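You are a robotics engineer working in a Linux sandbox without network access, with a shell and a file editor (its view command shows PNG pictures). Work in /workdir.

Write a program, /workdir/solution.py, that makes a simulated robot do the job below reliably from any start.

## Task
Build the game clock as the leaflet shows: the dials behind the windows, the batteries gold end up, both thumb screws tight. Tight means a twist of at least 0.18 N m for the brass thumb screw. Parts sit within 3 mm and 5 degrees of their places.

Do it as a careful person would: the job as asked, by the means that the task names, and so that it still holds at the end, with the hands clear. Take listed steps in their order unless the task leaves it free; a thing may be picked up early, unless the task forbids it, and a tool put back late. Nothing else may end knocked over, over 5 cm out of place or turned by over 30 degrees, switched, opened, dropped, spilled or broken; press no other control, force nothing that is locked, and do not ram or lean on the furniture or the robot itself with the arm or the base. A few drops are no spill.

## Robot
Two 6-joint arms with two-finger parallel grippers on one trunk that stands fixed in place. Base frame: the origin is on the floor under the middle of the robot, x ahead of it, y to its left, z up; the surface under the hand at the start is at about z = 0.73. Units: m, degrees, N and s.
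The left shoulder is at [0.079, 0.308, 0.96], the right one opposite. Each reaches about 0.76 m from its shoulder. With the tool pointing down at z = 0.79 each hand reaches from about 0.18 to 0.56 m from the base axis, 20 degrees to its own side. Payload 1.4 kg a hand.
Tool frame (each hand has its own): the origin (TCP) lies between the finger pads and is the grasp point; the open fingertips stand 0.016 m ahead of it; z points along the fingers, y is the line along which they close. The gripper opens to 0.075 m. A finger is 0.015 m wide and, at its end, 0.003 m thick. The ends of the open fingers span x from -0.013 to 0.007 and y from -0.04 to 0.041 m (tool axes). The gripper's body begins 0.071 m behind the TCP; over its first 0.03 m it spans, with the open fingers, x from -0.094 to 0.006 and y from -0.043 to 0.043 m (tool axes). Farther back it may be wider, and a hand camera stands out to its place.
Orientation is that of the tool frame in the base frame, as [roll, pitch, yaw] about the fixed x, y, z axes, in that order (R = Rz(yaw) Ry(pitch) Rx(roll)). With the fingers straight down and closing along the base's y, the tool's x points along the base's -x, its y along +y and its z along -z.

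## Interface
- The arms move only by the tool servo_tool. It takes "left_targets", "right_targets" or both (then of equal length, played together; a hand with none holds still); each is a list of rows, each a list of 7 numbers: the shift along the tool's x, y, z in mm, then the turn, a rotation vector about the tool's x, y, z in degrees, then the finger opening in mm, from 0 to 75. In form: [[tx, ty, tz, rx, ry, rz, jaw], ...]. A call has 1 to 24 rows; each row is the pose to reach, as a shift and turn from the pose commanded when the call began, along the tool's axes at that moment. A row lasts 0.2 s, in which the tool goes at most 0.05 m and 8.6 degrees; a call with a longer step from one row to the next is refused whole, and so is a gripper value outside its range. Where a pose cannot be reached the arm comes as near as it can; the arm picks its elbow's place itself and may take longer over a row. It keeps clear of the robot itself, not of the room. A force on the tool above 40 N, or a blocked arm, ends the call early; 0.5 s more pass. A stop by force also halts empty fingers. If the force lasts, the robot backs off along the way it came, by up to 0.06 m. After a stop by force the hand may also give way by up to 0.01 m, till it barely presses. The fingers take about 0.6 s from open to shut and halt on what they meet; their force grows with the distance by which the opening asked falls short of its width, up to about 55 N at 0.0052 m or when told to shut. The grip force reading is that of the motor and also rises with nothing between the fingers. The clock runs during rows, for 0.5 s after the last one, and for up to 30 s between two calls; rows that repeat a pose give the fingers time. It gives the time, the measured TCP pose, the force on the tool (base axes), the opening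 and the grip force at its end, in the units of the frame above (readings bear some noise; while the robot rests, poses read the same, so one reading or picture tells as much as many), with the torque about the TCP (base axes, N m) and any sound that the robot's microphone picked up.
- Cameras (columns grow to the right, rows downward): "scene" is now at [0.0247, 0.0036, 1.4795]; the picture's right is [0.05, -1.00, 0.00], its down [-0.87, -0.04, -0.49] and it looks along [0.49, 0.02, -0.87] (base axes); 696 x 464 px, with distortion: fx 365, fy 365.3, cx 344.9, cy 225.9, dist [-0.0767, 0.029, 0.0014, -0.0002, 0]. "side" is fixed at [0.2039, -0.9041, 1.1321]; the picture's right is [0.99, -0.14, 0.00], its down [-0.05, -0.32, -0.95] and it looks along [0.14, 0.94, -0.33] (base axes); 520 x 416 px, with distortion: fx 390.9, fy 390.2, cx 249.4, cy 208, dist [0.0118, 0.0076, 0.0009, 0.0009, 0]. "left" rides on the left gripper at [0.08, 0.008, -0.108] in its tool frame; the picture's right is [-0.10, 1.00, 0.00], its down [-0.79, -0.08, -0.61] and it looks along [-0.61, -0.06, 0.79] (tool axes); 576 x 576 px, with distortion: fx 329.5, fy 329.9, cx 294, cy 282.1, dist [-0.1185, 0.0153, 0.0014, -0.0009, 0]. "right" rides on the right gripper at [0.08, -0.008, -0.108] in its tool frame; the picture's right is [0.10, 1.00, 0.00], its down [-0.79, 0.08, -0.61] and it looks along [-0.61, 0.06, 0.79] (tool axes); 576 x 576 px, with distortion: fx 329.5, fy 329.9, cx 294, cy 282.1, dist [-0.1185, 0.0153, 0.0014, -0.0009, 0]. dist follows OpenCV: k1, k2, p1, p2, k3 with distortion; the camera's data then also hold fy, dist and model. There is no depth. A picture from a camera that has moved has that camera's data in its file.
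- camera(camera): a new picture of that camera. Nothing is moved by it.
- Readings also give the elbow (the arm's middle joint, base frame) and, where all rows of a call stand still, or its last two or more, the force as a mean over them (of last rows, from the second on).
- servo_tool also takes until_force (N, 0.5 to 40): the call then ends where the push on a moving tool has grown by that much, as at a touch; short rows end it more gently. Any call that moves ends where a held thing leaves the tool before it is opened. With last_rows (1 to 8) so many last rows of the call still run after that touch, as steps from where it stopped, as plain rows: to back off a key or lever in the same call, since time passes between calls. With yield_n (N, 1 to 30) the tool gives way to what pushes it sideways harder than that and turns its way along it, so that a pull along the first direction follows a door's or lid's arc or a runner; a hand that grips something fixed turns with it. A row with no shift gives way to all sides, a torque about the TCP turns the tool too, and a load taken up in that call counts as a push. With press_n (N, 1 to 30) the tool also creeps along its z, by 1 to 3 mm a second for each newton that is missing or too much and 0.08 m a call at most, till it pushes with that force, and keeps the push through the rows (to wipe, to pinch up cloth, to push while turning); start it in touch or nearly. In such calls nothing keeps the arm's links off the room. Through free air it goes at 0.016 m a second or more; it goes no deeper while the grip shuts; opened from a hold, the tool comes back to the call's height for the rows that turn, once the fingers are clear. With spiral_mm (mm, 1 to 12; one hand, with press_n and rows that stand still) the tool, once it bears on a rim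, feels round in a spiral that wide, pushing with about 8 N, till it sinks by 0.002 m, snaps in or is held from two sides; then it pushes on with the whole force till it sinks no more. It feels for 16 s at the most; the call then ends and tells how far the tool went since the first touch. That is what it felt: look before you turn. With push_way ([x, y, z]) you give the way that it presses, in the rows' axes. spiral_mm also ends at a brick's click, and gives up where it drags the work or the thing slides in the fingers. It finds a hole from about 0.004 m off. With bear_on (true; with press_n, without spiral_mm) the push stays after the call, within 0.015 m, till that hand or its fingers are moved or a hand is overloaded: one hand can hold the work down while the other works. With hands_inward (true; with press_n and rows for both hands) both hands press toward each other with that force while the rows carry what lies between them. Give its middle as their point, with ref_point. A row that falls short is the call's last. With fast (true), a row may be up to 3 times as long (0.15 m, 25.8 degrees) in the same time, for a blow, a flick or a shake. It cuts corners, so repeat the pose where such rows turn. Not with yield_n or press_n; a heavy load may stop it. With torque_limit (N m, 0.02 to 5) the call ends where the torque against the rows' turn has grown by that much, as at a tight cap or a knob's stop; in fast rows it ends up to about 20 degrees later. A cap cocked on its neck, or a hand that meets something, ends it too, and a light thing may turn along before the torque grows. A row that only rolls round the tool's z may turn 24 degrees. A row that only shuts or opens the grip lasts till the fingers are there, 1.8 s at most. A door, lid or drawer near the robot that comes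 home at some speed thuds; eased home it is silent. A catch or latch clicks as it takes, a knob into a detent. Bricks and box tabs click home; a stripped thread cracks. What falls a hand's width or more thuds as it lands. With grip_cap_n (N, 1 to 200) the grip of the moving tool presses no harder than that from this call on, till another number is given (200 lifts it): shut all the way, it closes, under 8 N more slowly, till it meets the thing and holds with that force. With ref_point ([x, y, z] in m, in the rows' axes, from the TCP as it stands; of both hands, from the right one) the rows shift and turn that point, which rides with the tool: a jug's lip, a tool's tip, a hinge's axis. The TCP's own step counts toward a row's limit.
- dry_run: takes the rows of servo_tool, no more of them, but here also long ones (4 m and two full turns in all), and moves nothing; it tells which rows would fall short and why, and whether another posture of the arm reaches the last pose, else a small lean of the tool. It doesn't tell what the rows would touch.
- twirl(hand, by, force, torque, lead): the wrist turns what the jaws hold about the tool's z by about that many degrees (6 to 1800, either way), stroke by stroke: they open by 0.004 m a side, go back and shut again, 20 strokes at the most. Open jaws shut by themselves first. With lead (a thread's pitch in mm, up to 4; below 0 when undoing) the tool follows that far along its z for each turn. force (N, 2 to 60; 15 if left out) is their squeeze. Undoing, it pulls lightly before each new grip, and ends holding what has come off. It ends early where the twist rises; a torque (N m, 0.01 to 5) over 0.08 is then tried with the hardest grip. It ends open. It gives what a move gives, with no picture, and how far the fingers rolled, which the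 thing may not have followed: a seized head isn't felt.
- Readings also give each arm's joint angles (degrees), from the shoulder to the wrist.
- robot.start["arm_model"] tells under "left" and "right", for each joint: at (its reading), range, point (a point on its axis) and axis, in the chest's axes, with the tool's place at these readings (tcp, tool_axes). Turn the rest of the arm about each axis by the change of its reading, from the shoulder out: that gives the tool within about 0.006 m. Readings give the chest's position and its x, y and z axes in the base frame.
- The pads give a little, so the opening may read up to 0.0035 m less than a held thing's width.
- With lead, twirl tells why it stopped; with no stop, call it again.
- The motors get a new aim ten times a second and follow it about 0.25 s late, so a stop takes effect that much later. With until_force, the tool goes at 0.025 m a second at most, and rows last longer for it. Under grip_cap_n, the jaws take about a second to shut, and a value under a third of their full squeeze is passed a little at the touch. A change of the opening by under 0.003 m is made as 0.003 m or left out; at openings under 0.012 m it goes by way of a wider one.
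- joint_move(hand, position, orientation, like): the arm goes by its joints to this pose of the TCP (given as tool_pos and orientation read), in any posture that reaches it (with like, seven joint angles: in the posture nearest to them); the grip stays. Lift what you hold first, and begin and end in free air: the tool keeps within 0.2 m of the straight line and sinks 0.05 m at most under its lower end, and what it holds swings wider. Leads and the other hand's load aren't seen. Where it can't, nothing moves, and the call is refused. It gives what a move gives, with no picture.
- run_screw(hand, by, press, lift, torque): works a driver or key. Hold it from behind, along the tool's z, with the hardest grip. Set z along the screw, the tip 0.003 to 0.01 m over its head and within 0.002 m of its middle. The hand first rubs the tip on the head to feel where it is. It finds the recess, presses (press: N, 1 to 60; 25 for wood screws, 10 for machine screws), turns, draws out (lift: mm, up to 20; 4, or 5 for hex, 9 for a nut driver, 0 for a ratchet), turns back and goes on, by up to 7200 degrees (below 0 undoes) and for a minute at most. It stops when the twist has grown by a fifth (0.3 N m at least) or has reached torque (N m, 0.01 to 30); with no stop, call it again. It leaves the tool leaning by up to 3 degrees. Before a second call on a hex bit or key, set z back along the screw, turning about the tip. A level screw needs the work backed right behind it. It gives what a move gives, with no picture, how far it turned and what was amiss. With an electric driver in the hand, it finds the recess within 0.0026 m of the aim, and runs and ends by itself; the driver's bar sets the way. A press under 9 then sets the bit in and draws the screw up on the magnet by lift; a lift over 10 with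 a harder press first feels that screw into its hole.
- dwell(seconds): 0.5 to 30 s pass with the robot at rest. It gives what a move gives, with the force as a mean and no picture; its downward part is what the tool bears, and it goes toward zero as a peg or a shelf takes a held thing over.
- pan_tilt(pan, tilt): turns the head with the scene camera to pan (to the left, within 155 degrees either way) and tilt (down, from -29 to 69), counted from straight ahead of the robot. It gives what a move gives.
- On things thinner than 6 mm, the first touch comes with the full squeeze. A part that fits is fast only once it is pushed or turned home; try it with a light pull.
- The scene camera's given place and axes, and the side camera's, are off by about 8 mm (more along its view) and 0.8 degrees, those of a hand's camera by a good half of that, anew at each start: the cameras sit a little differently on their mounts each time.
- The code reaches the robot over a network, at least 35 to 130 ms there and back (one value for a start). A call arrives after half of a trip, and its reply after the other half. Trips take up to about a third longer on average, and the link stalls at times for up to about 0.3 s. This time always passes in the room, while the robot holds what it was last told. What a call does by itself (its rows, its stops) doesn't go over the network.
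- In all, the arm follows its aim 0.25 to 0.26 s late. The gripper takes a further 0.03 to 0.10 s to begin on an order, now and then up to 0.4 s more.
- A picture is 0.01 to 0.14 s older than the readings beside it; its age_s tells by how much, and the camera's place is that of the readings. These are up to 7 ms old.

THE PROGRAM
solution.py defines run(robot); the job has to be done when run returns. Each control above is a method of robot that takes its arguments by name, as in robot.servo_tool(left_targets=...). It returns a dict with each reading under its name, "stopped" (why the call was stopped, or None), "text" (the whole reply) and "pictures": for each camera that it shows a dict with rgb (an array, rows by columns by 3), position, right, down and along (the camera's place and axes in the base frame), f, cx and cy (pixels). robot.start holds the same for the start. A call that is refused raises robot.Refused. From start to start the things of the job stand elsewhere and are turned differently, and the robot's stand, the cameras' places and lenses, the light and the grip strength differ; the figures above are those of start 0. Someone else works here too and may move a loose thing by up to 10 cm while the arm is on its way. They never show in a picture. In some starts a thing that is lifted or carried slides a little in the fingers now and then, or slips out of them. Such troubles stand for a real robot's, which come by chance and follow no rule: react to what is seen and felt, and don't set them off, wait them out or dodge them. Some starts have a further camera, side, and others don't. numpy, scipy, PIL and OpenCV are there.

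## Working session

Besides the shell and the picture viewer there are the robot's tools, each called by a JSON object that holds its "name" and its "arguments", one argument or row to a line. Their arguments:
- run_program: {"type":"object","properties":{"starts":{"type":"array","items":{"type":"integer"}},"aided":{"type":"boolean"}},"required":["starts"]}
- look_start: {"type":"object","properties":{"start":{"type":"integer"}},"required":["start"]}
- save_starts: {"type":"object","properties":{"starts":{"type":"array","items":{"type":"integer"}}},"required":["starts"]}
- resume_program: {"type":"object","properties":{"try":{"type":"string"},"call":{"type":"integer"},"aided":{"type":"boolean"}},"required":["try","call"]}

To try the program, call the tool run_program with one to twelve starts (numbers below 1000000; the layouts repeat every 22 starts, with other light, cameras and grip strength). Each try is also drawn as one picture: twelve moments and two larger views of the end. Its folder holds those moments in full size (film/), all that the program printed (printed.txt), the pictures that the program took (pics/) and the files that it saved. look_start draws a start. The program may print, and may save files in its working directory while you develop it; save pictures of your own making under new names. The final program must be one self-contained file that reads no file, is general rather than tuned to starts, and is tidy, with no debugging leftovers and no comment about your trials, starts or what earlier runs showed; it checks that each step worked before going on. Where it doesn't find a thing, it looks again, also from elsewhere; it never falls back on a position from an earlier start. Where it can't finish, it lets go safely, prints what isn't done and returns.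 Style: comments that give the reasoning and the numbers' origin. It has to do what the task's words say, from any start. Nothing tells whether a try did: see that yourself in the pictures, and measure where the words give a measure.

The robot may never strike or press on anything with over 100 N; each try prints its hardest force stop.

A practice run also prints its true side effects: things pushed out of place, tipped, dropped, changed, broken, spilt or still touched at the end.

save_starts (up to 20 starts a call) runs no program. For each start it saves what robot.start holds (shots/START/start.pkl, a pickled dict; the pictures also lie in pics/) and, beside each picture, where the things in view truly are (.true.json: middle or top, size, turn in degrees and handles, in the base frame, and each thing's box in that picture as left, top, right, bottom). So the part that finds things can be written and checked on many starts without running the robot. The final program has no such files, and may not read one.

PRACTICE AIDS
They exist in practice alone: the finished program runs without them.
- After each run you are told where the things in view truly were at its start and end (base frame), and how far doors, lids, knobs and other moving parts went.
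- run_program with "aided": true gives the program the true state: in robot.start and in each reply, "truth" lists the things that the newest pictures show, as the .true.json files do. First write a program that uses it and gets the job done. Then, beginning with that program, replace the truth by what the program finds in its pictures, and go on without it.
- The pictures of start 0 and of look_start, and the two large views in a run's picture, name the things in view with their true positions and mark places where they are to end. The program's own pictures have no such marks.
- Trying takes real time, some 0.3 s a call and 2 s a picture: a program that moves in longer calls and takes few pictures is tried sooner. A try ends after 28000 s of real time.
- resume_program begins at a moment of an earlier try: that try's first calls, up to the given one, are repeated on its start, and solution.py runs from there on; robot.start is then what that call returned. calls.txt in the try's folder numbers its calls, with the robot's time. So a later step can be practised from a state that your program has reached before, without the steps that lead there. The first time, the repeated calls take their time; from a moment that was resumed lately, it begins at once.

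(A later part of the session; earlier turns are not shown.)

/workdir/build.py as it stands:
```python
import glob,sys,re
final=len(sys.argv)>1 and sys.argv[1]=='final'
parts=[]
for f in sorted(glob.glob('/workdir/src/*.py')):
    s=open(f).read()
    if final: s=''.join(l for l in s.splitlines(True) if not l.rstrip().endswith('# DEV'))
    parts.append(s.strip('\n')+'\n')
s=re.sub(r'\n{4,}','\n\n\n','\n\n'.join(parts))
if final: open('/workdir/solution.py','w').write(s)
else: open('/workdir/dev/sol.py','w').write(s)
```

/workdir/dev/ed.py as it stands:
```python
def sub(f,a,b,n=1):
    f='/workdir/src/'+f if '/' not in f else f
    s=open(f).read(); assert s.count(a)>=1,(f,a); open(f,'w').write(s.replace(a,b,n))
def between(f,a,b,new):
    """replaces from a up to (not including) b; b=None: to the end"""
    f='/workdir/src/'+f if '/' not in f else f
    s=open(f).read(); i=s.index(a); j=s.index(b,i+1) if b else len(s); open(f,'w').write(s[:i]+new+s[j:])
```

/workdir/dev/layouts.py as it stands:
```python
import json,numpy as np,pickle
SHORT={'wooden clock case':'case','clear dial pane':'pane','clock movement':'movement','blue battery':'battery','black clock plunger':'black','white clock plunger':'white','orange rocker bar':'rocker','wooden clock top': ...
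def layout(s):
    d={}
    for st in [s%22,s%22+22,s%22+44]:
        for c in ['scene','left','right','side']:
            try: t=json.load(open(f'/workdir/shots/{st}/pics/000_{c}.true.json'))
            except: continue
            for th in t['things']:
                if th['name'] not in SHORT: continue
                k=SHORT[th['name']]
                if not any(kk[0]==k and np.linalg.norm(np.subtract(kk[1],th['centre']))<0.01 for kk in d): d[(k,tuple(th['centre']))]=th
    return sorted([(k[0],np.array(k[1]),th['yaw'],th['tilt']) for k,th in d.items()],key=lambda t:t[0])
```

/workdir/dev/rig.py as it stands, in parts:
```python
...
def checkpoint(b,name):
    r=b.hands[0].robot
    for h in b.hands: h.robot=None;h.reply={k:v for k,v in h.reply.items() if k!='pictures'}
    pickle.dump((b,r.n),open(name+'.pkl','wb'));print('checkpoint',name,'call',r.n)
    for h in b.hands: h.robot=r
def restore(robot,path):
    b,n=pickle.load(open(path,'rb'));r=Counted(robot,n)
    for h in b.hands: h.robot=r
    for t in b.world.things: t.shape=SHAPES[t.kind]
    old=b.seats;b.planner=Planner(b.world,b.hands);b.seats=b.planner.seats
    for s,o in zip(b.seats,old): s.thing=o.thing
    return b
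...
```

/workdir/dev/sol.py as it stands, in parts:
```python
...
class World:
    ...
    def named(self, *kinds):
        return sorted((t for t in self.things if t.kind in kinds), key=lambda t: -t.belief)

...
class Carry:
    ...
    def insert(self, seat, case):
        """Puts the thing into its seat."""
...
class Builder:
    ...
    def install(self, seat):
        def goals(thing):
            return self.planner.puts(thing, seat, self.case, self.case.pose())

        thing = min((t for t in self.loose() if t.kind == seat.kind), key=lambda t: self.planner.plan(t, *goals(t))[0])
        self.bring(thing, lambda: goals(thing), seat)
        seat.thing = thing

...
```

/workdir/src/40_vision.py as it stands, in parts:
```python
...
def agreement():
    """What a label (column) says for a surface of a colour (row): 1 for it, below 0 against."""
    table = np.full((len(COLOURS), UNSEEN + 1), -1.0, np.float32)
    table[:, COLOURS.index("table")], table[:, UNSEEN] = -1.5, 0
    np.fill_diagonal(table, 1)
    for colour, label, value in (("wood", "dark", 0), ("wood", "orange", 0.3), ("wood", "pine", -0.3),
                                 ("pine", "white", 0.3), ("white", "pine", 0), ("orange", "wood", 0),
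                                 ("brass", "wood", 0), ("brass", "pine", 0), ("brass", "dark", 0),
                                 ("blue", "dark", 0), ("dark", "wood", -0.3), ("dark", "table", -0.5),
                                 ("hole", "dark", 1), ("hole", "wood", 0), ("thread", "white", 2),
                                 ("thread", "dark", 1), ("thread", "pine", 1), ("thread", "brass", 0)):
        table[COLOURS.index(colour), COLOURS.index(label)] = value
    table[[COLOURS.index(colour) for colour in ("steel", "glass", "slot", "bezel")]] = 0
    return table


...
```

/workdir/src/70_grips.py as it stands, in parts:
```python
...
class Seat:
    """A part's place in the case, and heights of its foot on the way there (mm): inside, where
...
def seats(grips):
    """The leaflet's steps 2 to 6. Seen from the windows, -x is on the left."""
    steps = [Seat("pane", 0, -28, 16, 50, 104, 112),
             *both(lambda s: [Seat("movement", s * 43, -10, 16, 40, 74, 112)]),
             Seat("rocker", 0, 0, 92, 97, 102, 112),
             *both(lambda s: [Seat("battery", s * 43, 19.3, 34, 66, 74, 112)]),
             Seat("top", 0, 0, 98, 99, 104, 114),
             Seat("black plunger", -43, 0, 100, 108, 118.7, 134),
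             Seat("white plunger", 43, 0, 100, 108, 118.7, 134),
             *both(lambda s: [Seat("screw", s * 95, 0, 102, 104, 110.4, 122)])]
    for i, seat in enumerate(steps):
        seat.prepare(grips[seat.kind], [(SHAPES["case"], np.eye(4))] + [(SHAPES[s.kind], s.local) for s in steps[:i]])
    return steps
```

```bash
cd /workdir; cat dev/rr.py dev/rp.py; ls runs | tail -30; ls runs/019_start0 runs/019_start0/film; cat runs/019_start0/printed.txt; ls v
```

```text
"""reading and replaying rec.pkl"""
import os; os.environ['OMP_NUM_THREADS']='1'; os.environ['OPENBLAS_NUM_THREADS']='1'
import pickle,glob
from rp import *
def load(run):
    d=glob.glob(f'/workdir/runs/{run}*')[0];f=open(d+'/rec.pkl','rb');L=[]
    while True:
        try: L.append(pickle.load(f))
        except (EOFError,pickle.UnpicklingError): return L
def pic(p): return dict(p,rgb=cv2.imdecode(p['rgb'],1))
def play(run,each=None,log=False,limit=999,L=None):
    L=L or load(run);w=World(L[0][1]);n=0
    if log: w.note=lambda arm,view,k,f,tag:f and print('     %s %s sc %.2f sup %.2f ag %.2f sp %.2f sh %.2f'%(k,tag,f.score,f.support,f.agree,f.spill,f.share))
    for x in L:
        if x[0]=='read':
            for a in w.arms: q=a.q;a.read(x[1]);w.moved(a,norm(a.q-q))
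        if x[0]=='look':
            a=w.arms[x[1]=='right'];p=pic(x[2])
            for b,s in zip(w.arms,x[3]): b.side=s
            if log: print('view',n)
            v=w.digest(a,p);n+=1
            if each: each(w,a,v,p)
            if n>=limit: break
    return w
def gmap(w):
    g=w.ground;im=np.zeros(g.SIZE+(3,),np.uint8);im[g.room>0]=(60,60,60);im[g.inside>0]=(0,90,90);im[g.bare>0]=(0,160,160);im[(g.strange>0)&(g.bare==0)]+=np.uint8((90,0,0));im[g.free<0,2]=220
    im=cv2.resize(im,None,fx=3,fy=3,interpolation=0)
    for t in w.things:
        p=(apply(t.pose(),t.shape.body)[:,1::-1]-g.CORNER[::-1])/g.CELL*3+1
        cv2.polylines(im,[cv2.convexHull(p.astype(np.int32))],True,(255,255,0))
    return np.ascontiguousarray(im[::-1,::-1])
"""replay old-style logs through the World"""
import sys,glob,pickle,time,cv2,numpy as np
from sol import *
import sol
from layouts import layout
np.set_printoptions(precision=2,suppress=True,linewidth=200)
K={'black':'black plunger','white':'white plunger','rest':'rocker rest','stand':'pane holder'}
BANDS=np.array([.25,.8,.55,.5,.45,.35])*DEG
def save(f,im): cv2.imwrite('/workdir/v/'+f+'.png',np.ascontiguousarray(im[...,::-1]))
def bright(rgb,ex): return np.clip((rgb/(ex*2.3))**.7*255,0,255).astype(np.uint8)
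def draw(w,arm,view,rgb,s=1,box=None):
    im=cv2.resize(bright(rgb,view.exposure),None,fx=s,fy=s,interpolation=cv2.INTER_CUBIC)
    for t in w.things:
        T=inv(arm.camera())@t.pose();m=view.marks(t.shape,T,w.scene(arm,t));uv=arm.lens.project(apply(T,m[0]))
        for u,v in uv: cv2.circle(im,(int(((u+.5)*s-.5)*16),int(((v+.5)*s-.5)*16)),8,(255,0,255) if t.seen==w.pictures else (255,255,0),-1,cv2.LINE_AA,4)
        if len(uv): cv2.putText(im,t.kind,tuple((uv.mean(0)*s).astype(int)),0,.4,(255,255,255))
    if arm.gauged:
      T=inv(arm.eye())
      for u,v in arm.lens.project(apply(T,arm.finger_marks(T)[0])): cv2.circle(im,(int(((u+.5)*s-.5)*16),int(((v+.5)*s-.5)*16)),8,(0,255,0),-1,cv2.LINE_AA,4)
    return im
def labels(view): return np.array(list(PAINT.values())+[(90,0,90)],np.uint8)[view.labels]
def compare(w,s,verbose=True,L=None):
    L=L or layout(s);used=[];bad=[]
    prs=[(t.middle(),c) for k,c,_,_ in L for t in w.named(K.get(k,k)) if norm(t.middle()-c)<.03]
    G=np.eye(4)
    if len(prs)>2:
        A,B=np.array(prs).transpose(1,0,2)
        for _ in range(3):
            a,b=A-A.mean(0),B-B.mean(0);R=about(Z,np.arctan2(np.cross(a,b)[:,2].sum(),(a*b)[:,:2].sum()));G=pose(R,(B.mean(0)-R@A.mean(0))*(1,1,0))
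            e=norm(apply(G,A)-B);m=e<max(2.5*np.median(e),.002);A,B=A[m],B[m]
    for k,c,yaw,tilt in L:
        k=K.get(k,k);C=[t for t in w.named(k)]
        t=min(C,key=lambda t:norm(t.middle()-c)) if C else None
        if t is None or norm(t.middle()-c)>.03: bad.append('MISS %s'%k);continue
        used.append(t);T=G@t.pose();y=np.degrees(np.arctan2(T[1,0],T[0,0]));per=360 if k in('case','movement') else 180
        dy=0 if k in ROUND else (y-yaw+per/2)%per-per/2;dt=np.degrees(angle_between(T[:3,2],Z))-tilt;d=(apply(G,t.middle())-c)*1000
        line='%s %s yaw %.1f tilt %.1f b%d'%(k,np.round(d,1),dy,dt,t.belief)
        if verbose: print('  ',line)
        elif norm(d)>3 or abs(dy)>2 or abs(dt)>4: bad.append(line)
    bad+=['FALSE %s %s b%d'%(t.kind,t.middle(),t.belief) for t in w.things if t not in used]
    return bad
def replay(run,each=None,log=False,limit=999):
    S,L=pickle.load(open(glob.glob(f'/workdir/runs/{run}*')[0]+'/log.pkl','rb'));w=World(S);n=0
    if log: w.note=lambda arm,view,t,T,*a:print('     ',t.kind,np.round(a[:4],2),a[4] and 'new')
    for name,k,r,cmd in L:
        if 'time_s' in r:
            for a in w.arms:
                q=a.q;a.read(r);w.moved(a,norm(a.q-q));a.side=np.clip(np.nan_to_num(solve(a.base,pose(cmd[a.name][1],cmd[a.name][0]))-a.q)/BANDS*2,-1,1)
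        if name=='camera' and k['camera']!='scene':
            a=w.arms[k['camera']=='right'];p=r['pictures'][a.name]
            if log: print('view',n)
            v=w.digest(a,p);n+=1
            if each: each(w,a,v,p)
            if n>=limit: break
    return w
if __name__=='__main__':
    ims=[];t0=time.time()
    w=replay('004',lambda w,a,v,p:ims.append(np.hstack([draw(w,a,v,p['rgb'])[:390],labels(v)[:390:2,::2].repeat(2,0)])),log=True,limit=6)
    print(time.time()-t0);print(compare(w,4));print(w.arms[0].errors[0]/DEG,w.arms[0].errors[5]*np.r_[[1000]*3,[57.3]*3],w.arms[0].gauged)
    save('a',np.vstack([np.hstack(ims[i:i+2]) for i in(0,2,4)]))
007_start26
008_start4
009_start4
010_start4
011_start4
012_start1
012_start4
012_start7
013_start1
013_start4
013_start7
014_start4
014_start7
015_start12
015_start20
015_start7
016_start7
017_start0
017_start1
017_start10
017_start2
017_start3
017_start4
017_start5
017_start6
017_start7
017_start8
017_start9
018_start0
019_start0
runs/019_start0:
calls.txt
film
film.png
pics
printed.txt
rec.pkl
seat0.pkl
seat1.pkl
seat2.pkl
solution.py

runs/019_start0/film:
00_223s.png
01_238s.png
02_253s.png
03_279s.png
04_299s.png
05_318s.png
06_318s.png
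07_335s.png
08_355s.png
09_374s.png
10_395s.png
11_415s.png
pane left cost 0.8 0 tilt 19
  look True [ 0.9  -1.26 -0.34] [-0.07 -0.23  0.27]
  look True [ 0.74 -1.12 -0.36] [-0.19 -0.37  0.33]
  miss [-0.1  -0.13 -0.16  0.03 -0.19  0.11]
  width 0.002 0.003
  held True 0.002 [-0.48  0.14 -0.3   0.07 -0.11 -0.49]
  over True True [-0.48  0.07 97.51 -0.08 -0.11  0.  ]
  near True True [-1.56 -0.45 89.4  -0.15  0.3   0.32]
  peck 0 [ 2.62  1.07 -0.59  0.28 -0.4  -0.1 ]
  touch True True [ 2.62  1.28 -0.46  0.34 -0.42 -0.08]
  peck 1 [ 0.26  0.87 -0.14  0.15 -0.32 -0.25]
  peck 2 [-1.39 -0.09 -6.08  0.36  0.17 -0.08]
  in True 0.017 [ 0.11 -0.11 19.42  0.21 -0.17 -0.03]
  left True [ 0.05 -0.12  1.26 -0.01 -0.05  0.13]
checkpoint seat0 call 129
movement left cost 0.3 0 tilt 10
  look True [-0.12  0.08  0.01] [ 0.04  0.01 -0.06]
  look True [-0.07  0.09  0.05] [ 0.07  0.01 -0.12]
  miss [ 0.18 -0.38 -0.68 -0.03  0.01 -0.32]
  width 0.0132 0.013800000000000002
  held True 0.0132 [ 0.35 -1.21 -0.67 -0.29 -0.13  0.21]
  over True True [-0.05  0.96 97.5   0.35 -0.12 -0.13]
  near True True [ 0.91 -0.68 61.76 -0.11 -0.08 -0.17]
  peck 0 [-0.51 -0.58 -8.43  0.08  0.19  0.08]
  in False 0.0 [-0.01 -0.85 -0.72  0.03 -0.12 -0.07]
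  left True [ 0.27  0.29 -2.15  0.6  -0.24  0.06]
checkpoint seat1 call 150
movement right cost 0.5 0 tilt 0
  look True [-0.16  0.03  0.03] [ 0.  0. -0.]
  look True [-0.34 -0.07  0.03] [-0.02 -0.    0.01]
  miss [ 1.17 -0.01  1.92 -0.02  0.27 -0.1 ]
  width 0.0092 0.009800000000000001
  held True 0.009 [ 0.03  0.84 -0.87  0.75 -0.11  0.18]
  over False False [ 3.7   3.76 97.75  0.68 -0.   -0.3 ]
  near False True [ 1.1  -0.49 59.79 -0.23 -0.15 -0.1 ]
  peck 0 [ 0.28 -1.12 -7.63 -0.13 -0.12  0.01]
  in True 0.0 [ 0.68 -1.19 -0.2  -0.14 -0.56 -0.04]
  left True [ 0.13  0.5  -0.58  1.36 -0.22  0.01]
checkpoint seat2 call 172
t 155 cpu 24
a.png
all0.png
all1.png
b.png
lay.png
```

View /workdir/start0/pics/000_scene.png

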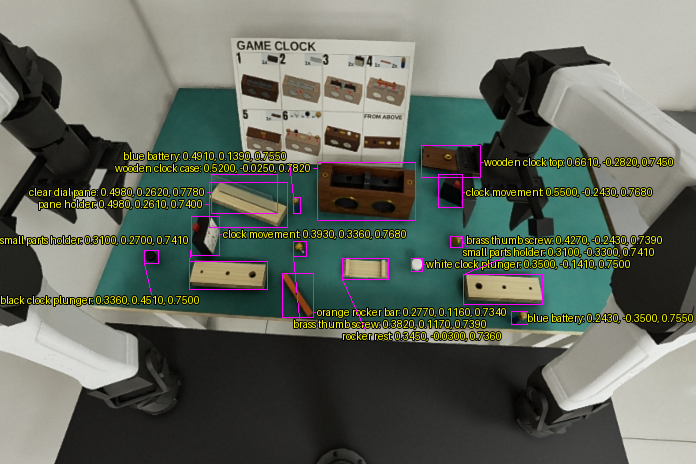

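View /workdir/v/lay.png

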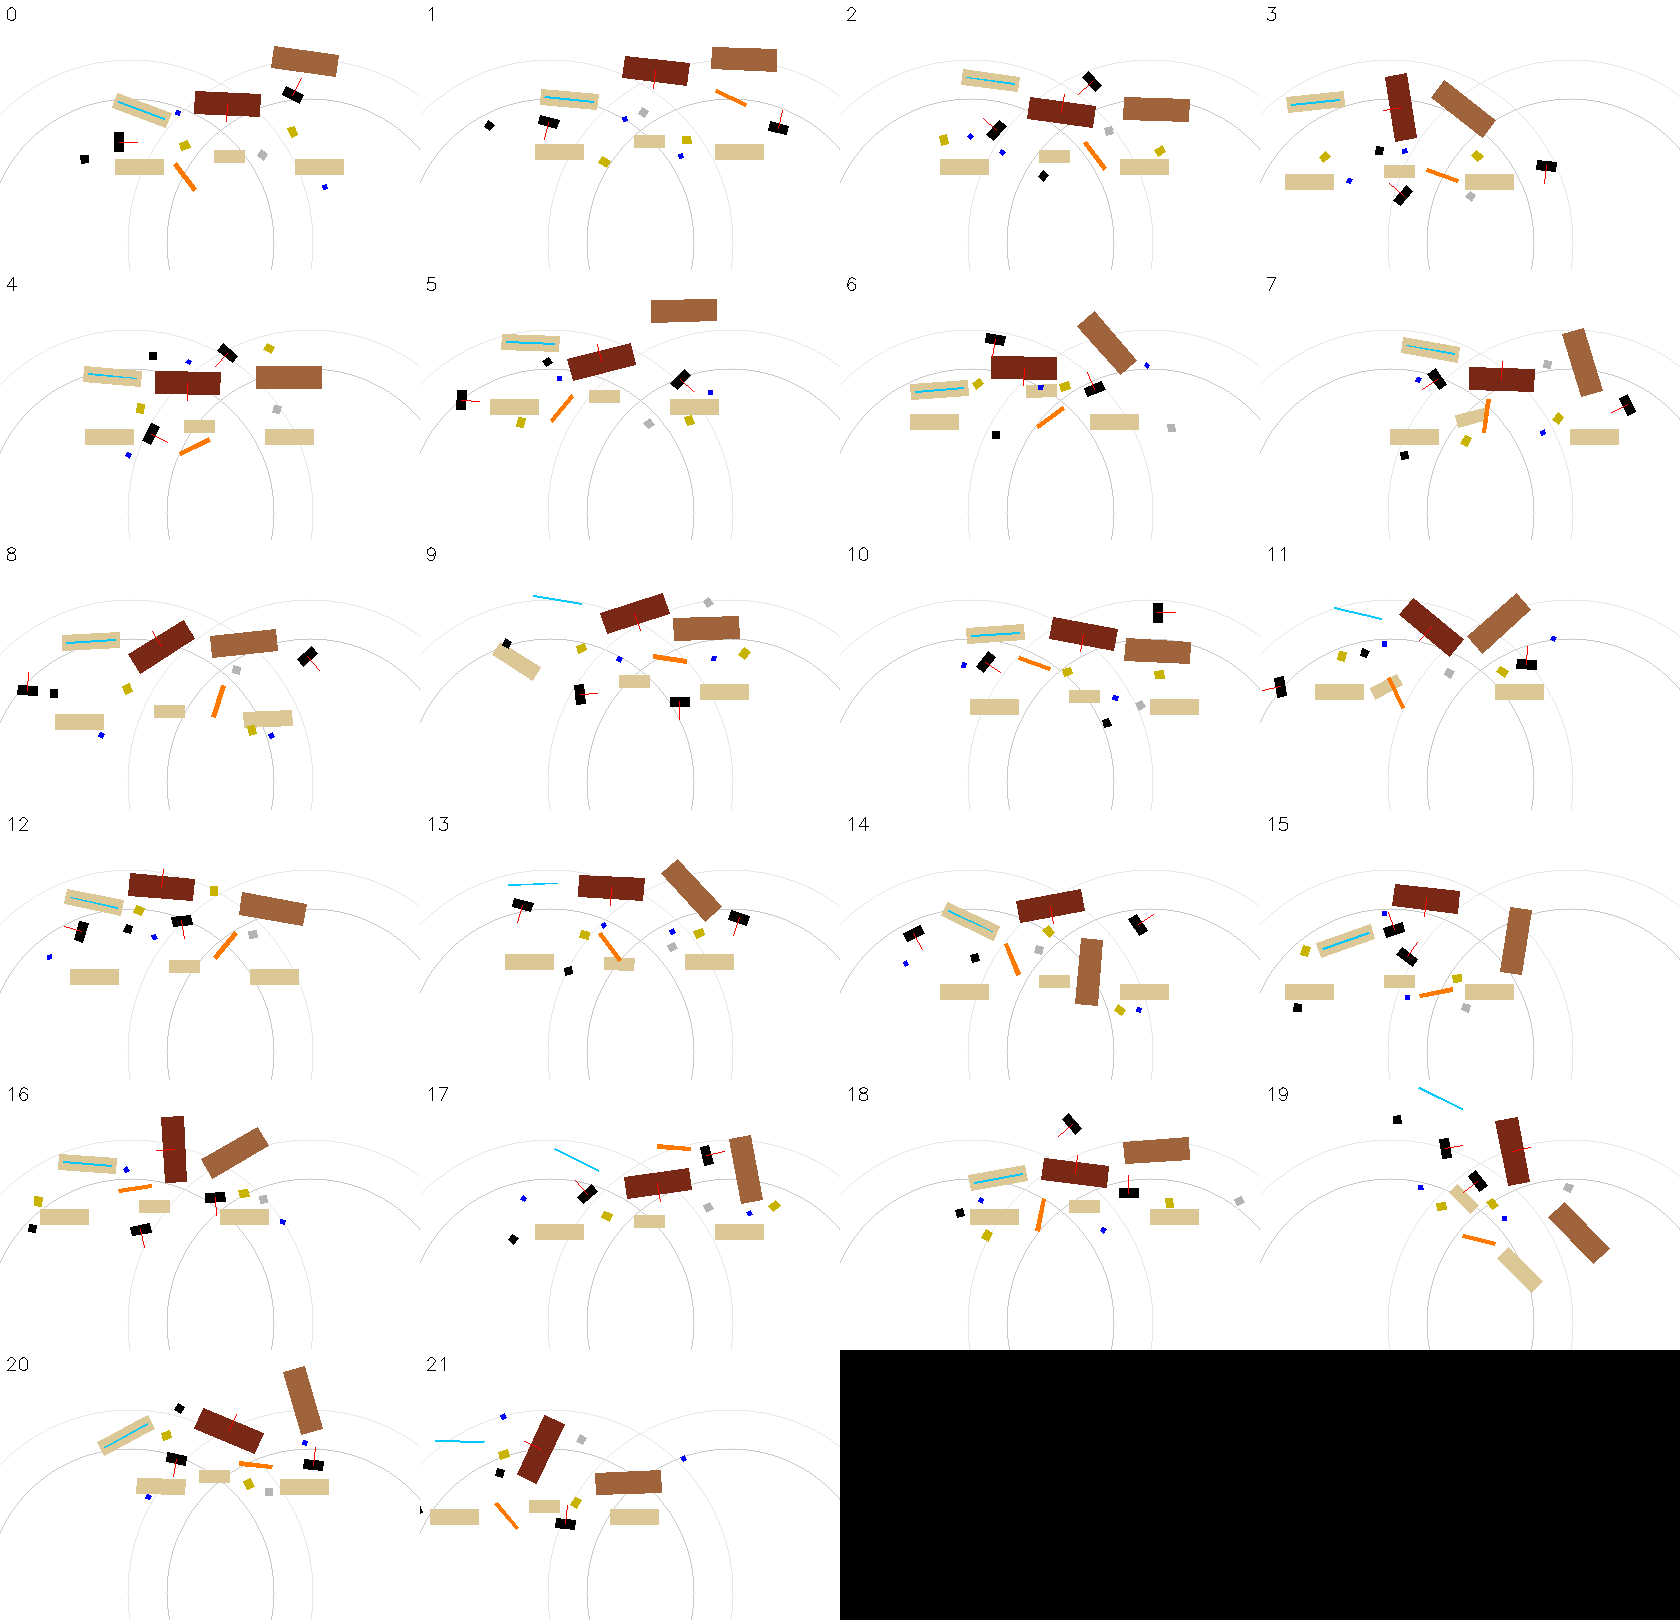

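```bash
cd /workdir; python - <<'E'
import sys; sys.path.insert(0,'dev')
from ed import *
sub('70_grips.py','Seat("pane", 0, -28, 16, 50, 104, 112)','Seat("pane", 0, -28, 12, 50, 104, 112)')
E
python build.py
cat > solution.py <<'E'
import os; os.environ['OMP_NUM_THREADS']='1'; os.environ['OPENBLAS_NUM_THREADS']='1'
import sys; sys.path.insert(0,'/workdir/dev')
from rig import *
def run(robot):
    t0=time.time()
    b=restore(robot,'/workdir/runs/019_start0/seat2.pkl')
    b.case=b.world.named('case')[0]
    for i,s in list(enumerate(b.seats))[3:6]:
        b.install(s)
        checkpoint(b,'seat%d'%i)
    print('t %.0f cpu %.0f'%(time.time()-t0,time.process_time()))
E
```

```text
(no output)
```

{"name": "resume_program", "arguments": {
  "try": "019_start0",
  "call": 172
}}

```text
start 0: the program ran to its end; ended at 548 s after 67 calls; force stops 0; side effects: none; picture: runs/020_start0/film.png
truly, at the start (base frame, m): wooden clock case middle [0.52, -0.025, 0.782], turned -93.0 degrees; clear dial pane middle [0.498, 0.262, 0.778], turned -110.0 degrees; clock movement middle [0.393, 0.336, 0.768], turned -1.0 degrees; blue battery middle [0.491, 0.139, 0.755], turned 164.0 degrees; black clock plunger middle [0.336, 0.451, 0.75], turned -176.0 degrees; clock movement middle [0.55, -0.243, 0.768], turned 63.0 degrees; blue battery middle [0.243, -0.35, 0.755], turned -173.0 degrees; white clock plunger middle [0.35, -0.141, 0.75], turned 53.0 degrees; orange rocker bar middle [0.277, 0.116, 0.734], turned 38.0 degrees; wooden clock top middle [0.661, -0.282, 0.745], turned -98.0 degrees; brass thumb screw middle [0.382, 0.117, 0.739], turned -160.0 degrees; brass thumb screw middle [0.427, -0.243, 0.739], turned -70.0 degrees; small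 parts holder middle [0.31, -0.33, 0.741], turned -90.0 degrees; small parts holder middle [0.31, 0.27, 0.741], turned -90.0 degrees; rocker rest middle [0.345, -0.03, 0.736], turned -90.0 degrees; pane holder middle [0.498, 0.261, 0.74], turned -110.0 degrees
truly, at the end (base frame, m): wooden clock case middle [0.448, -0.014, 0.782], turned -74.0 degrees; clear dial pane middle [0.42, -0.023, 0.785], turned 106.0 degrees; clock movement middle [0.425, 0.024, 0.784], turned -74.0 degrees; blue battery middle [0.478, -0.05, 0.801], turned -89.0 degrees; black clock plunger middle [0.336, 0.451, 0.75], turned -176.0 degrees; clock movement middle [0.448, -0.058, 0.784], turned -74.0 degrees; blue battery middle [0.455, 0.032, 0.801], turned 131.0 degrees; white clock plunger middle [0.35, -0.141, 0.75], turned 53.0 degrees; orange rocker bar middle [0.448, -0.015, 0.826], turned 105.0 degrees; wooden clock top middle [0.661, -0.282, 0.745], turned -98.0 degrees; brass thumb screw middle [0.382, 0.117, 0.739], turned -160.0 degrees; brass thumb screw middle [0.427, -0.243, 0.739], turned -70.0 degrees; rocker rest middle [0.345, -0.03, 0.736], turned -90.0 degrees; game clock leaflet middle [0.731, 0.091, 0.863], turned -89.0 degrees; pane holder middle [0.497, 0.262, 0.74], turned -110.0 degrees; small parts holder middle [0.31, -0.33, 0.741], turned -90.0 degrees
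rocker right cost 0.6 0 tilt 0
  look True [ 0.07 -0.05 -0.01] [-0.01 -0.02  0.04]
  look True [ 0.11 -0.05 -0.02] [-0.02 -0.03  0.05]
  miss [-0.32 -1.49 -0.37  0.08  0.    0.22]
  width 0.011 0.012199999999999999
  held True 0.011 [-1.02  0.06  0.39 -0.8   0.28 -0.23]
  over True True [-2.05 -0.9  21.71 -0.33 -0.54  0.16]
  near False True [ 0.6  -0.4  11.39 -0.28 -0.51 -0.02]
  peck 0 [-0.23  0.16 -5.59  0.22  0.11  0.24]
  in False 0.0 [-0.08  0.38  4.74  0.14  0.07  0.01]
  left True [ 0.31 -0.1   0.53 -0.73 -0.02 -0.45]
checkpoint seat3 call 193
battery right cost 0.9 6 tilt 20
  look True [-1.97 -0.44  0.08] [-0.2  -0.22 -0.45]
  look True [-1.96 -0.69  0.07] [-1.02 -0.37 -2.68]
  miss [ 0.47  1.56  1.04 -0.16  0.11  0.15]
  width 0.0125 0.0136
  held True 0.0125 [ 0.63 -0.68  0.01 -0.8  -0.26  0.  ]
  over True True [ 1.89 -1.06 75.91 -1.07  0.31 -0.36]
  near False True [ 0.82 -0.4  40.17 -0.11 -0.12 -0.14]
  peck 0 [-0.36  0.29 -3.12  0.22  0.06  0.21]
  touch False True [ 0.16  0.17 -3.48  0.16 -0.05  0.24]
  peck 1 [-0.31  0.48 -1.99  0.17  0.11 -0.19]
  peck 2 [ 0.37  0.24 -5.19  0.16  0.06  0.28]
  in False 0.020363636363636365 [-0.19  0.52 24.2   0.28  0.06 -0.11]
  left False [ 0. -0.  0.  0.  0.  0.]
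checkpoint seat4 call 216
battery left cost 1.4 5 tilt 30
  look True [-0.26  0.43  0.14] [ 0.97 -0.06  1.81]
  look True [-0.2   0.49  0.11] [ 1.23 -0.07  2.32]
  miss [ 0.32  0.35  0.6   0.17 -0.02  0.07]
  width 0.0123 0.0136
  held True 0.0123 [-0.31  0.23  0.59  0.24 -1.24 -0.  ]
  over True True [-0.46  2.06 76.84  0.51  0.07  0.42]
  near True True [ 1.06  0.08 46.13  0.27 -0.27 -0.04]
  peck 0 [-0.55 -0.72 -7.14 -0.25  0.15 -0.09]
  in False 0.029090909090909094 [-0.38 -1.44 30.42 -0.14  0.26 -0.15]
  left False [-0.  0. -0.  0.  0.  0.]
checkpoint seat5 call 239
t 143 cpu 26
```

View /workdir/runs/020_start0/film.png

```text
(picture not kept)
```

```bash
cd /workdir/dev; python vw.py 020_start0 3:130,100,330 4:130,100,330 5:130,100,330 6:130,100,330 11:130,100,330 14:130,100,330
```

```text
22 looks
look 3
     case old sc 0.85 sup 0.85 ag 0.89 sp 0.00 sh 0.61 [ 0.75  0.31 -0.36 -0.02  0.07 -0.18]
     pane holder old sc 0.77 sup 0.77 ag 0.92 sp 0.00 sh 0.19 [ 0.55 -0.88  1.03 -0.06 -0.11 -0.09]
     rocker old sc 0.72 sup 1.00 ag 0.27 sp 0.00 sh 0.67 [ 0.05 -0.19  0.16 -0.34 -0.06  0.1 ]
     rocker rest old sc 0.89 sup 0.89 ag 0.96 sp 0.00 sh 1.00 [-0.18  1.53  1.18  0.17  0.17 -0.07]
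     movement old sc 0.54 sup 0.54 ag 0.88 sp 0.00 sh 0.74 [-1.12 -1.66 -1.35 -0.53  0.63 -0.19]
     battery old sc 0.97 sup 0.97 ag 0.81 sp 0.00 sh 1.00 [-0.46  0.11 -1.23  0.04  0.12  1.24]
     white plunger old sc 0.97 sup 0.97 ag 0.95 sp 0.00 sh 1.00 [ 0.24  0.04 -0.58  0.24  0.12  0.2 ]
     pane old sc 0.52 sup 0.52 ag 1.00 sp 0.00 sh 0.41 [-0.16 -0.08  1.17  0.06 -0.09 -0.03]
     case old sc 0.65 sup 0.87 ag 0.87 sp 0.00 sh 0.62 [ 0.2  -0.47 -0.24  0.15  0.07 -0.15]
     pane holder old sc 0.92 sup 0.92 ag 0.92 sp 0.00 sh 0.20 [-0.02  0.02 -0.06 -0.01  0.01 -0.  ]
     rocker old sc 0.72 sup 1.00 ag 0.27 sp 0.00 sh 0.67 [ 0.05 -0.19  0.16 -0.33 -0.06  0.1 ]
     movement old sc 0.36 sup 0.56 ag 0.89 sp 0.00 sh 0.74 [-0.67 -1.27  0.54 -0.4   0.42 -0.15]
     pane old sc 0.52 sup 0.52 ag 1.00 sp 0.00 sh 0.41 [-0.15 -0.08  1.14  0.06 -0.05 -0.03]
     case new0 0 sc 0.34 sup 0.42 ag 0.48 sp 0.00 sh 0.47 [-3.02  0.72 -0.15  0.01 -0.05 -1.45]
     case new0 0 sc 0.44 sup 0.44 ag 0.55 sp 0.00 sh 0.22 [-1.16  1.04 -0.07  0.    0.01  0.14]
look 4
     case old sc 0.76 sup 0.76 ag 0.88 sp 0.00 sh 0.60 [ 0.31 -0.71 -0.2  -0.11 -0.04 -0.04]
     pane holder old sc 0.89 sup 0.89 ag 0.85 sp 0.00 sh 0.09 [-0.36  0.53 -0.59  0.05  0.07  0.03]
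     rocker old sc 0.60 sup 0.95 ag 0.20 sp 0.00 sh 0.61 [ 0.01 -0.1   0.06 -0.18 -0.03  0.07]
     rocker rest old sc 0.90 sup 0.90 ag 0.96 sp 0.00 sh 1.00 [ 0.23 -0.35  0.61 -0.06  0.01 -0.01]
     movement old sc 0.53 sup 0.53 ag 0.90 sp 0.00 sh 0.69 [ 0.18 -0.58  1.34 -0.37 -0.83  0.06]
     battery old sc 0.97 sup 0.97 ag 0.80 sp 0.00 sh 1.00 [-0.11 -0.1  -0.85  0.03  0.08  0.6 ]
     white plunger old sc 1.00 sup 1.00 ag 0.98 sp 0.00 sh 1.00 [ 0.27 -0.09 -0.21  0.06  0.01  0.03]
     pane old sc 1.00 sup 1.00 ag 1.00 sp 0.00 sh 0.37 [-0.23  0.01  0.07  0.01  0.73 -0.07]
     case old sc 0.81 sup 0.81 ag 0.88 sp 0.00 sh 0.60 [ 0.08 -0.08  0.06  0.04 -0.02 -0.04]
     pane holder old sc 0.89 sup 0.89 ag 0.83 sp 0.00 sh 0.09 [-0.01  0.07  0.02  0.01 -0.    0.01]
     rocker old sc 0.65 sup 1.00 ag 0.20 sp 0.00 sh 0.61 [ 0.01 -0.1   0.06 -0.18 -0.03  0.07]
     movement old sc 0.54 sup 0.54 ag 0.90 sp 0.00 sh 0.68 [ 0.19  0.    2.22 -0.06 -0.87  0.07]
     pane old sc 0.85 sup 0.85 ag 1.00 sp 0.00 sh 0.37 [-0.28  0.02 -0.35  0.02  0.84 -0.06]
look 5
     case old sc 0.78 sup 0.78 ag 0.89 sp 0.00 sh 0.61 [-0.25  0.02 -0.32 -0.01 -0.    0.19]
     pane holder old sc 0.87 sup 0.87 ag 0.70 sp 0.00 sh 0.07 [-0.11  1.56 -0.23  0.09  0.03  0.15]
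     rocker old sc 0.54 sup 1.00 ag 0.09 sp 0.00 sh 0.62 [ 0.12 -0.07  0.23 -0.14 -0.09  0.09]
     rocker rest old sc 0.94 sup 0.94 ag 0.95 sp 0.00 sh 0.99 [0.24 0.25 0.18 0.04 0.   0.02]
     movement old sc 0.53 sup 0.53 ag 0.91 sp 0.00 sh 0.70 [-1.06  0.13  0.75  0.1   0.33  0.1 ]
     battery old sc 0.97 sup 0.97 ag 0.81 sp 0.00 sh 1.00 [-0.87  0.56 -0.57  0.04  0.05  0.26]
     white plunger old sc 0.90 sup 0.90 ag 0.98 sp 0.00 sh 0.93 [ 0.3  -0.11 -0.16  0.05  0.01 -1.42]
     pane old sc 0.85 sup 0.85 ag 1.00 sp 0.00 sh 0.37 [-0.11  0.01  0.06 -0.01  0.1   0.  ]
     case old sc 0.78 sup 0.78 ag 0.90 sp 0.00 sh 0.61 [ 0.01 -0.06  0.01  0.03 -0.04 -0.02]
     pane holder old sc 0.70 sup 0.70 ag 0.77 sp 0.00 sh 0.07 [ 0.01  0.11  0.03  0.01 -0.    0.01]
     rocker old sc 0.54 sup 1.00 ag 0.09 sp 0.00 sh 0.62 [ 0.12 -0.07  0.23 -0.15 -0.09  0.09]
     movement old sc 0.47 sup 0.47 ag 0.92 sp 0.00 sh 0.69 [-0.16  0.37  2.09  0.3  -0.5  -0.04]
     pane old sc 0.85 sup 0.85 ag 1.00 sp 0.00 sh 0.37 [-0.11  0.01  0.06 -0.01  0.1   0.  ]
     case new0 0 sc 0.67 sup 0.67 ag 0.85 sp 0.00 sh 0.71 [ 0.09 -1.94  0.17 -0.01  0.04 -2.68]
     case new0 0 sc 0.79 sup 0.79 ag 0.86 sp 0.00 sh 0.71 [ 6.45  4.78  0.13  0.03 -0.06 -7.24]
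look 6
     case old sc 0.83 sup 0.83 ag 0.87 sp 0.00 sh 0.62 [ 0.37  0.18  0.23  0.03 -0.03 -0.06]
     pane holder old sc 0.84 sup 0.84 ag 0.69 sp 0.00 sh 0.10 [-0.2  -0.02 -0.24  0.01  0.04 -0.02]
     rocker old sc 0.91 sup 1.00 ag 0.46 sp 0.00 sh 1.00 [ 0.68  0.01  0.9  -0.78 -0.04 -0.48]
     rocker rest old sc 0.86 sup 0.86 ag 0.97 sp 0.00 sh 1.00 [-0.34  0.13  0.7   0.01  0.1  -0.04]
     movement old sc 0.31 sup 0.59 ag 0.27 sp 0.00 sh 0.09 [-0.03  0.   -0.01  0.04 -0.    0.01]
     movement old sc 0.53 sup 0.53 ag 0.89 sp 0.00 sh 0.68 [-0.38  0.21  1.39  0.13 -0.38  0.07]
     battery old sc 0.82 sup 0.82 ag 0.76 sp 0.00 sh 0.98 [-0.25  0.09 -0.5   0.03  0.05  0.71]
     white plunger old sc 0.97 sup 0.97 ag 0.97 sp 0.00 sh 1.00 [ 0.2  -0.06 -0.13  0.03  0.    0.01]
     pane old sc 1.00 sup 1.00 ag 1.00 sp 0.00 sh 0.37 [-0.02 -0.02  0.09  0.    0.06 -0.01]
     case old sc 0.81 sup 0.81 ag 0.87 sp 0.00 sh 0.61 [ 0.04 -0.01  0.04  0.01 -0.02 -0.01]
     pane holder old sc 0.84 sup 0.84 ag 0.71 sp 0.00 sh 0.09 [-0.01  0.02  0.01  0.    0.   -0.  ]
     movement old sc 0.52 sup 0.52 ag 0.88 sp 0.00 sh 0.68 [-0.24  0.33  1.88  0.2  -0.45  0.02]
     pane old sc 1.00 sup 1.00 ag 1.00 sp 0.00 sh 0.37 [-0.03 -0.    0.08 -0.    0.07 -0.  ]
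look 11
     case old sc 0.84 sup 0.86 ag 0.87 sp 0.03 sh 0.75 [-0.11 -0.76 -0.57 -0.13  0.    0.01]
     top old sc 0.76 sup 0.76 ag 0.92 sp 0.00 sh 0.10 [-0.24  0.06  0.75 -0.08  0.06 -0.03]
     pane holder old sc 0.99 sup 0.99 ag 0.99 sp 0.00 sh 0.88 [-0.08  0.53  0.03  0.05 -0.    0.08]
     rocker old sc 0.99 sup 0.99 ag 0.98 sp 0.00 sh 0.98 [ 0.04  0.02 -0.02  0.39 -0.04  0.02]
     movement old sc 0.77 sup 0.77 ag 0.78 sp 0.00 sh 0.27 [-0.32 -0.01  0.05 -0.02  0.27 -0.02]
     movement old sc 1.00 sup 1.00 ag 0.71 sp 0.00 sh 0.25 [-0.29  0.13  0.04  0.1   0.18 -0.04]
     battery old sc 0.56 sup 0.88 ag 0.23 sp 0.00 sh 0.55 [-0.18 -0.    0.22  0.06 -0.13 -0.  ]
     screw old sc 0.71 sup 0.71 ag 0.73 sp 0.00 sh 0.99 [-0.16 -0.02  0.07 -0.6   0.22  0.14]
     top old sc 0.81 sup 0.81 ag 0.92 sp 0.00 sh 0.10 [-0.19 -0.01  0.81 -0.09  0.05 -0.01]
     movement old sc 0.77 sup 0.77 ag 0.78 sp 0.00 sh 0.27 [-0.32 -0.01  0.05 -0.02  0.27 -0.02]
     movement old sc 1.00 sup 1.00 ag 0.71 sp 0.00 sh 0.25 [-0.29  0.13  0.04  0.1   0.18 -0.04]
     battery old sc 0.56 sup 0.88 ag 0.23 sp 0.00 sh 0.55 [-0.18 -0.    0.22  0.06 -0.13 -0.  ]
     screw old sc 0.71 sup 0.71 ag 0.73 sp 0.00 sh 0.99 [-0.16 -0.02  0.07 -0.6   0.22  0.14]
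     screw new0 0 sc 0.72 sup 0.72 ag 0.75 sp 0.00 sh 0.99 [-0.74 -0.94  0.29 -3.47  2.38  1.  ]
     screw new1 0 sc 0.20 sup 0.42 ag 0.33 sp 0.00 sh 1.00 [-1.22 -0.33 -4.35 -1.57  3.17 -0.05]
look 14
     case old sc 0.89 sup 0.89 ag 0.89 sp 0.00 sh 0.76 [ 1.14  0.05 -0.18 -0.01 -0.12 -0.09]
     top old sc 1.00 sup 1.00 ag 0.96 sp 0.00 sh 0.22 [-0.39  0.21  0.55 -0.08  0.05 -0.07]
     pane holder old sc 0.99 sup 0.99 ag 0.99 sp 0.01 sh 1.00 [ 0.    0.24  0.2   0.04 -0.02  0.02]
     rocker old sc 1.00 sup 1.00 ag 0.98 sp 0.00 sh 0.99 [ 0.01 -0.01  0.02  0.02  0.02  0.  ]
     movement old sc 0.77 sup 0.77 ag 0.72 sp 0.00 sh 0.38 [-0.01  0.05  0.07  0.04  0.04  0.02]
     movement old sc 1.00 sup 1.00 ag 0.61 sp 0.00 sh 0.35 [-0.05  0.03 -0.    0.03  0.02 -0.  ]
     battery old sc 0.73 sup 0.91 ag 0.37 sp 0.00 sh 0.09 [ 0.01 -0.03 -0.04  0.    0.    0.04]
     screw old sc 0.77 sup 0.77 ag 0.76 sp 0.00 sh 0.99 [-0.1   0.12 -0.08  0.09  0.03  0.  ]
     pane old sc 1.00 sup 1.00 ag 1.00 sp 0.00 sh 0.00 [-0.18 -0.12 -1.22  0.15  0.07 -0.08]
     top old sc 0.95 sup 0.95 ag 0.96 sp 0.00 sh 0.22 [-0.19  0.03  0.65 -0.08  0.04 -0.01]
     movement old sc 0.77 sup 0.77 ag 0.72 sp 0.00 sh 0.38 [0.03 0.06 0.09 0.04 0.02 0.03]
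     movement old sc 1.00 sup 1.00 ag 0.61 sp 0.00 sh 0.35 [-0.05  0.03 -0.    0.03  0.02 -0.  ]
     battery old sc 0.66 sup 0.91 ag 0.30 sp 0.00 sh 0.09 [ 0.01 -0.02 -0.03  0.    0.    0.03]
     screw old sc 0.75 sup 0.75 ag 0.75 sp 0.00 sh 0.99 [-0.06  0.1  -0.05  0.1   0.01  0.01]
     pane old sc 1.00 sup 1.00 ag 1.00 sp 0.00 sh 0.00 [-0.2  -0.1  -1.19  0.15  0.08 -0.08]
     screw new0 0 sc 0.76 sup 0.76 ag 0.79 sp 0.00 sh 0.99 [-0.98  0.38 -1.19 -0.94 -2.75 -1.17]
     screw new1 0 sc 0.27 sup 0.41 ag 0.41 sp 0.00 sh 1.00 [-0.19 -0.24 -3.69 -1.06  0.18  0.04]
```

View /workdir/v/a.png

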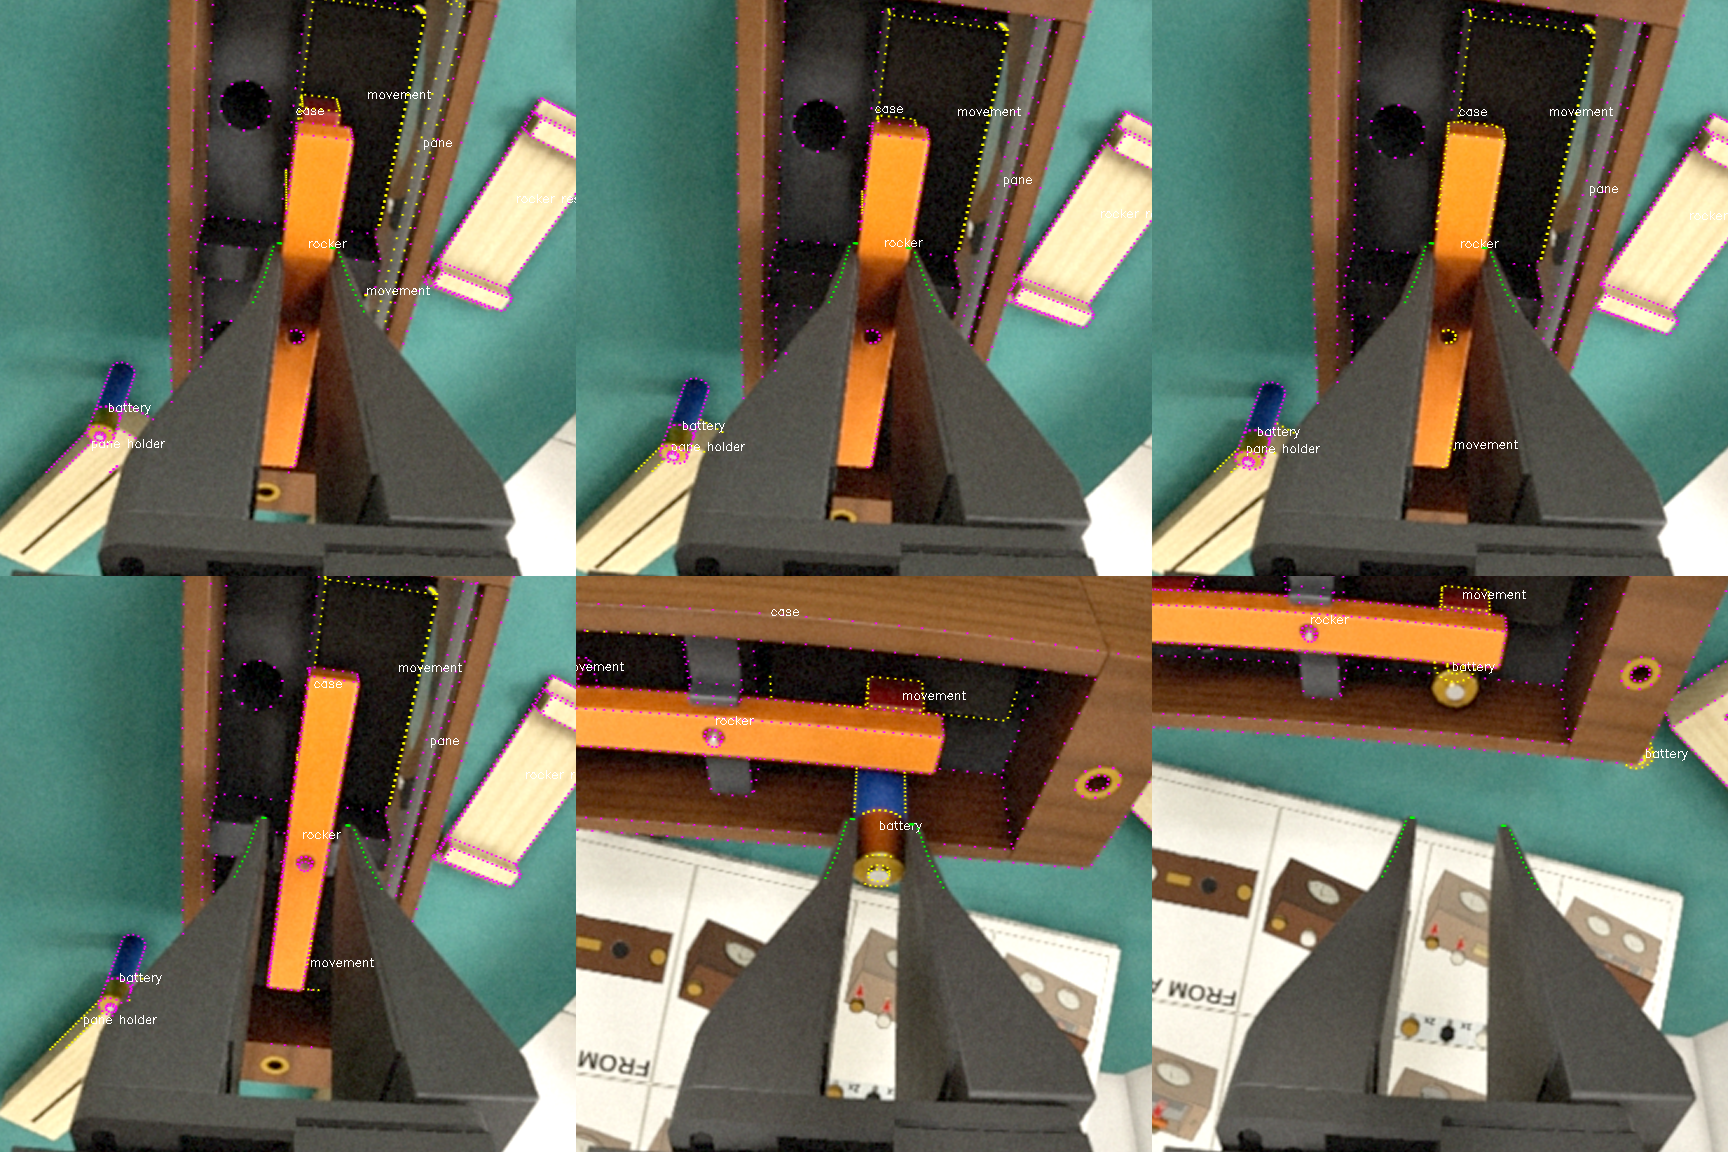

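```bash
cd /workdir; python - <<'E'
import sys; sys.path.insert(0,'dev')
from ed import *
sub('70_grips.py','Seat("battery", s * 43, 19.3, 34, 66, 74, 112)','Seat("battery", s * 43, 19.3, 46, 66, 74, 112)')
sub('40_vision.py','("orange", "wood", 0),','("orange", "wood", 0), ("orange", "brass", 0.3),')
E
python build.py
cat > solution.py <<'E'
import os; os.environ['OMP_NUM_THREADS']='1'; os.environ['OPENBLAS_NUM_THREADS']='1'
import sys; sys.path.insert(0,'/workdir/dev')
from rig import *
def run(robot):
    t0=time.time()
    b=restore(robot,'/workdir/runs/020_start0/seat5.pkl')
    b.case=b.world.named('case')[0]
    for s in b.seats[4:6]: s.thing.local=s.local
    for i,s in list(enumerate(b.seats))[6:9]:
        b.install(s)
        checkpoint(b,'seat%d'%i)
    print('t %.0f cpu %.0f'%(time.time()-t0,time.process_time()))
E
```

```text
(no output)
```

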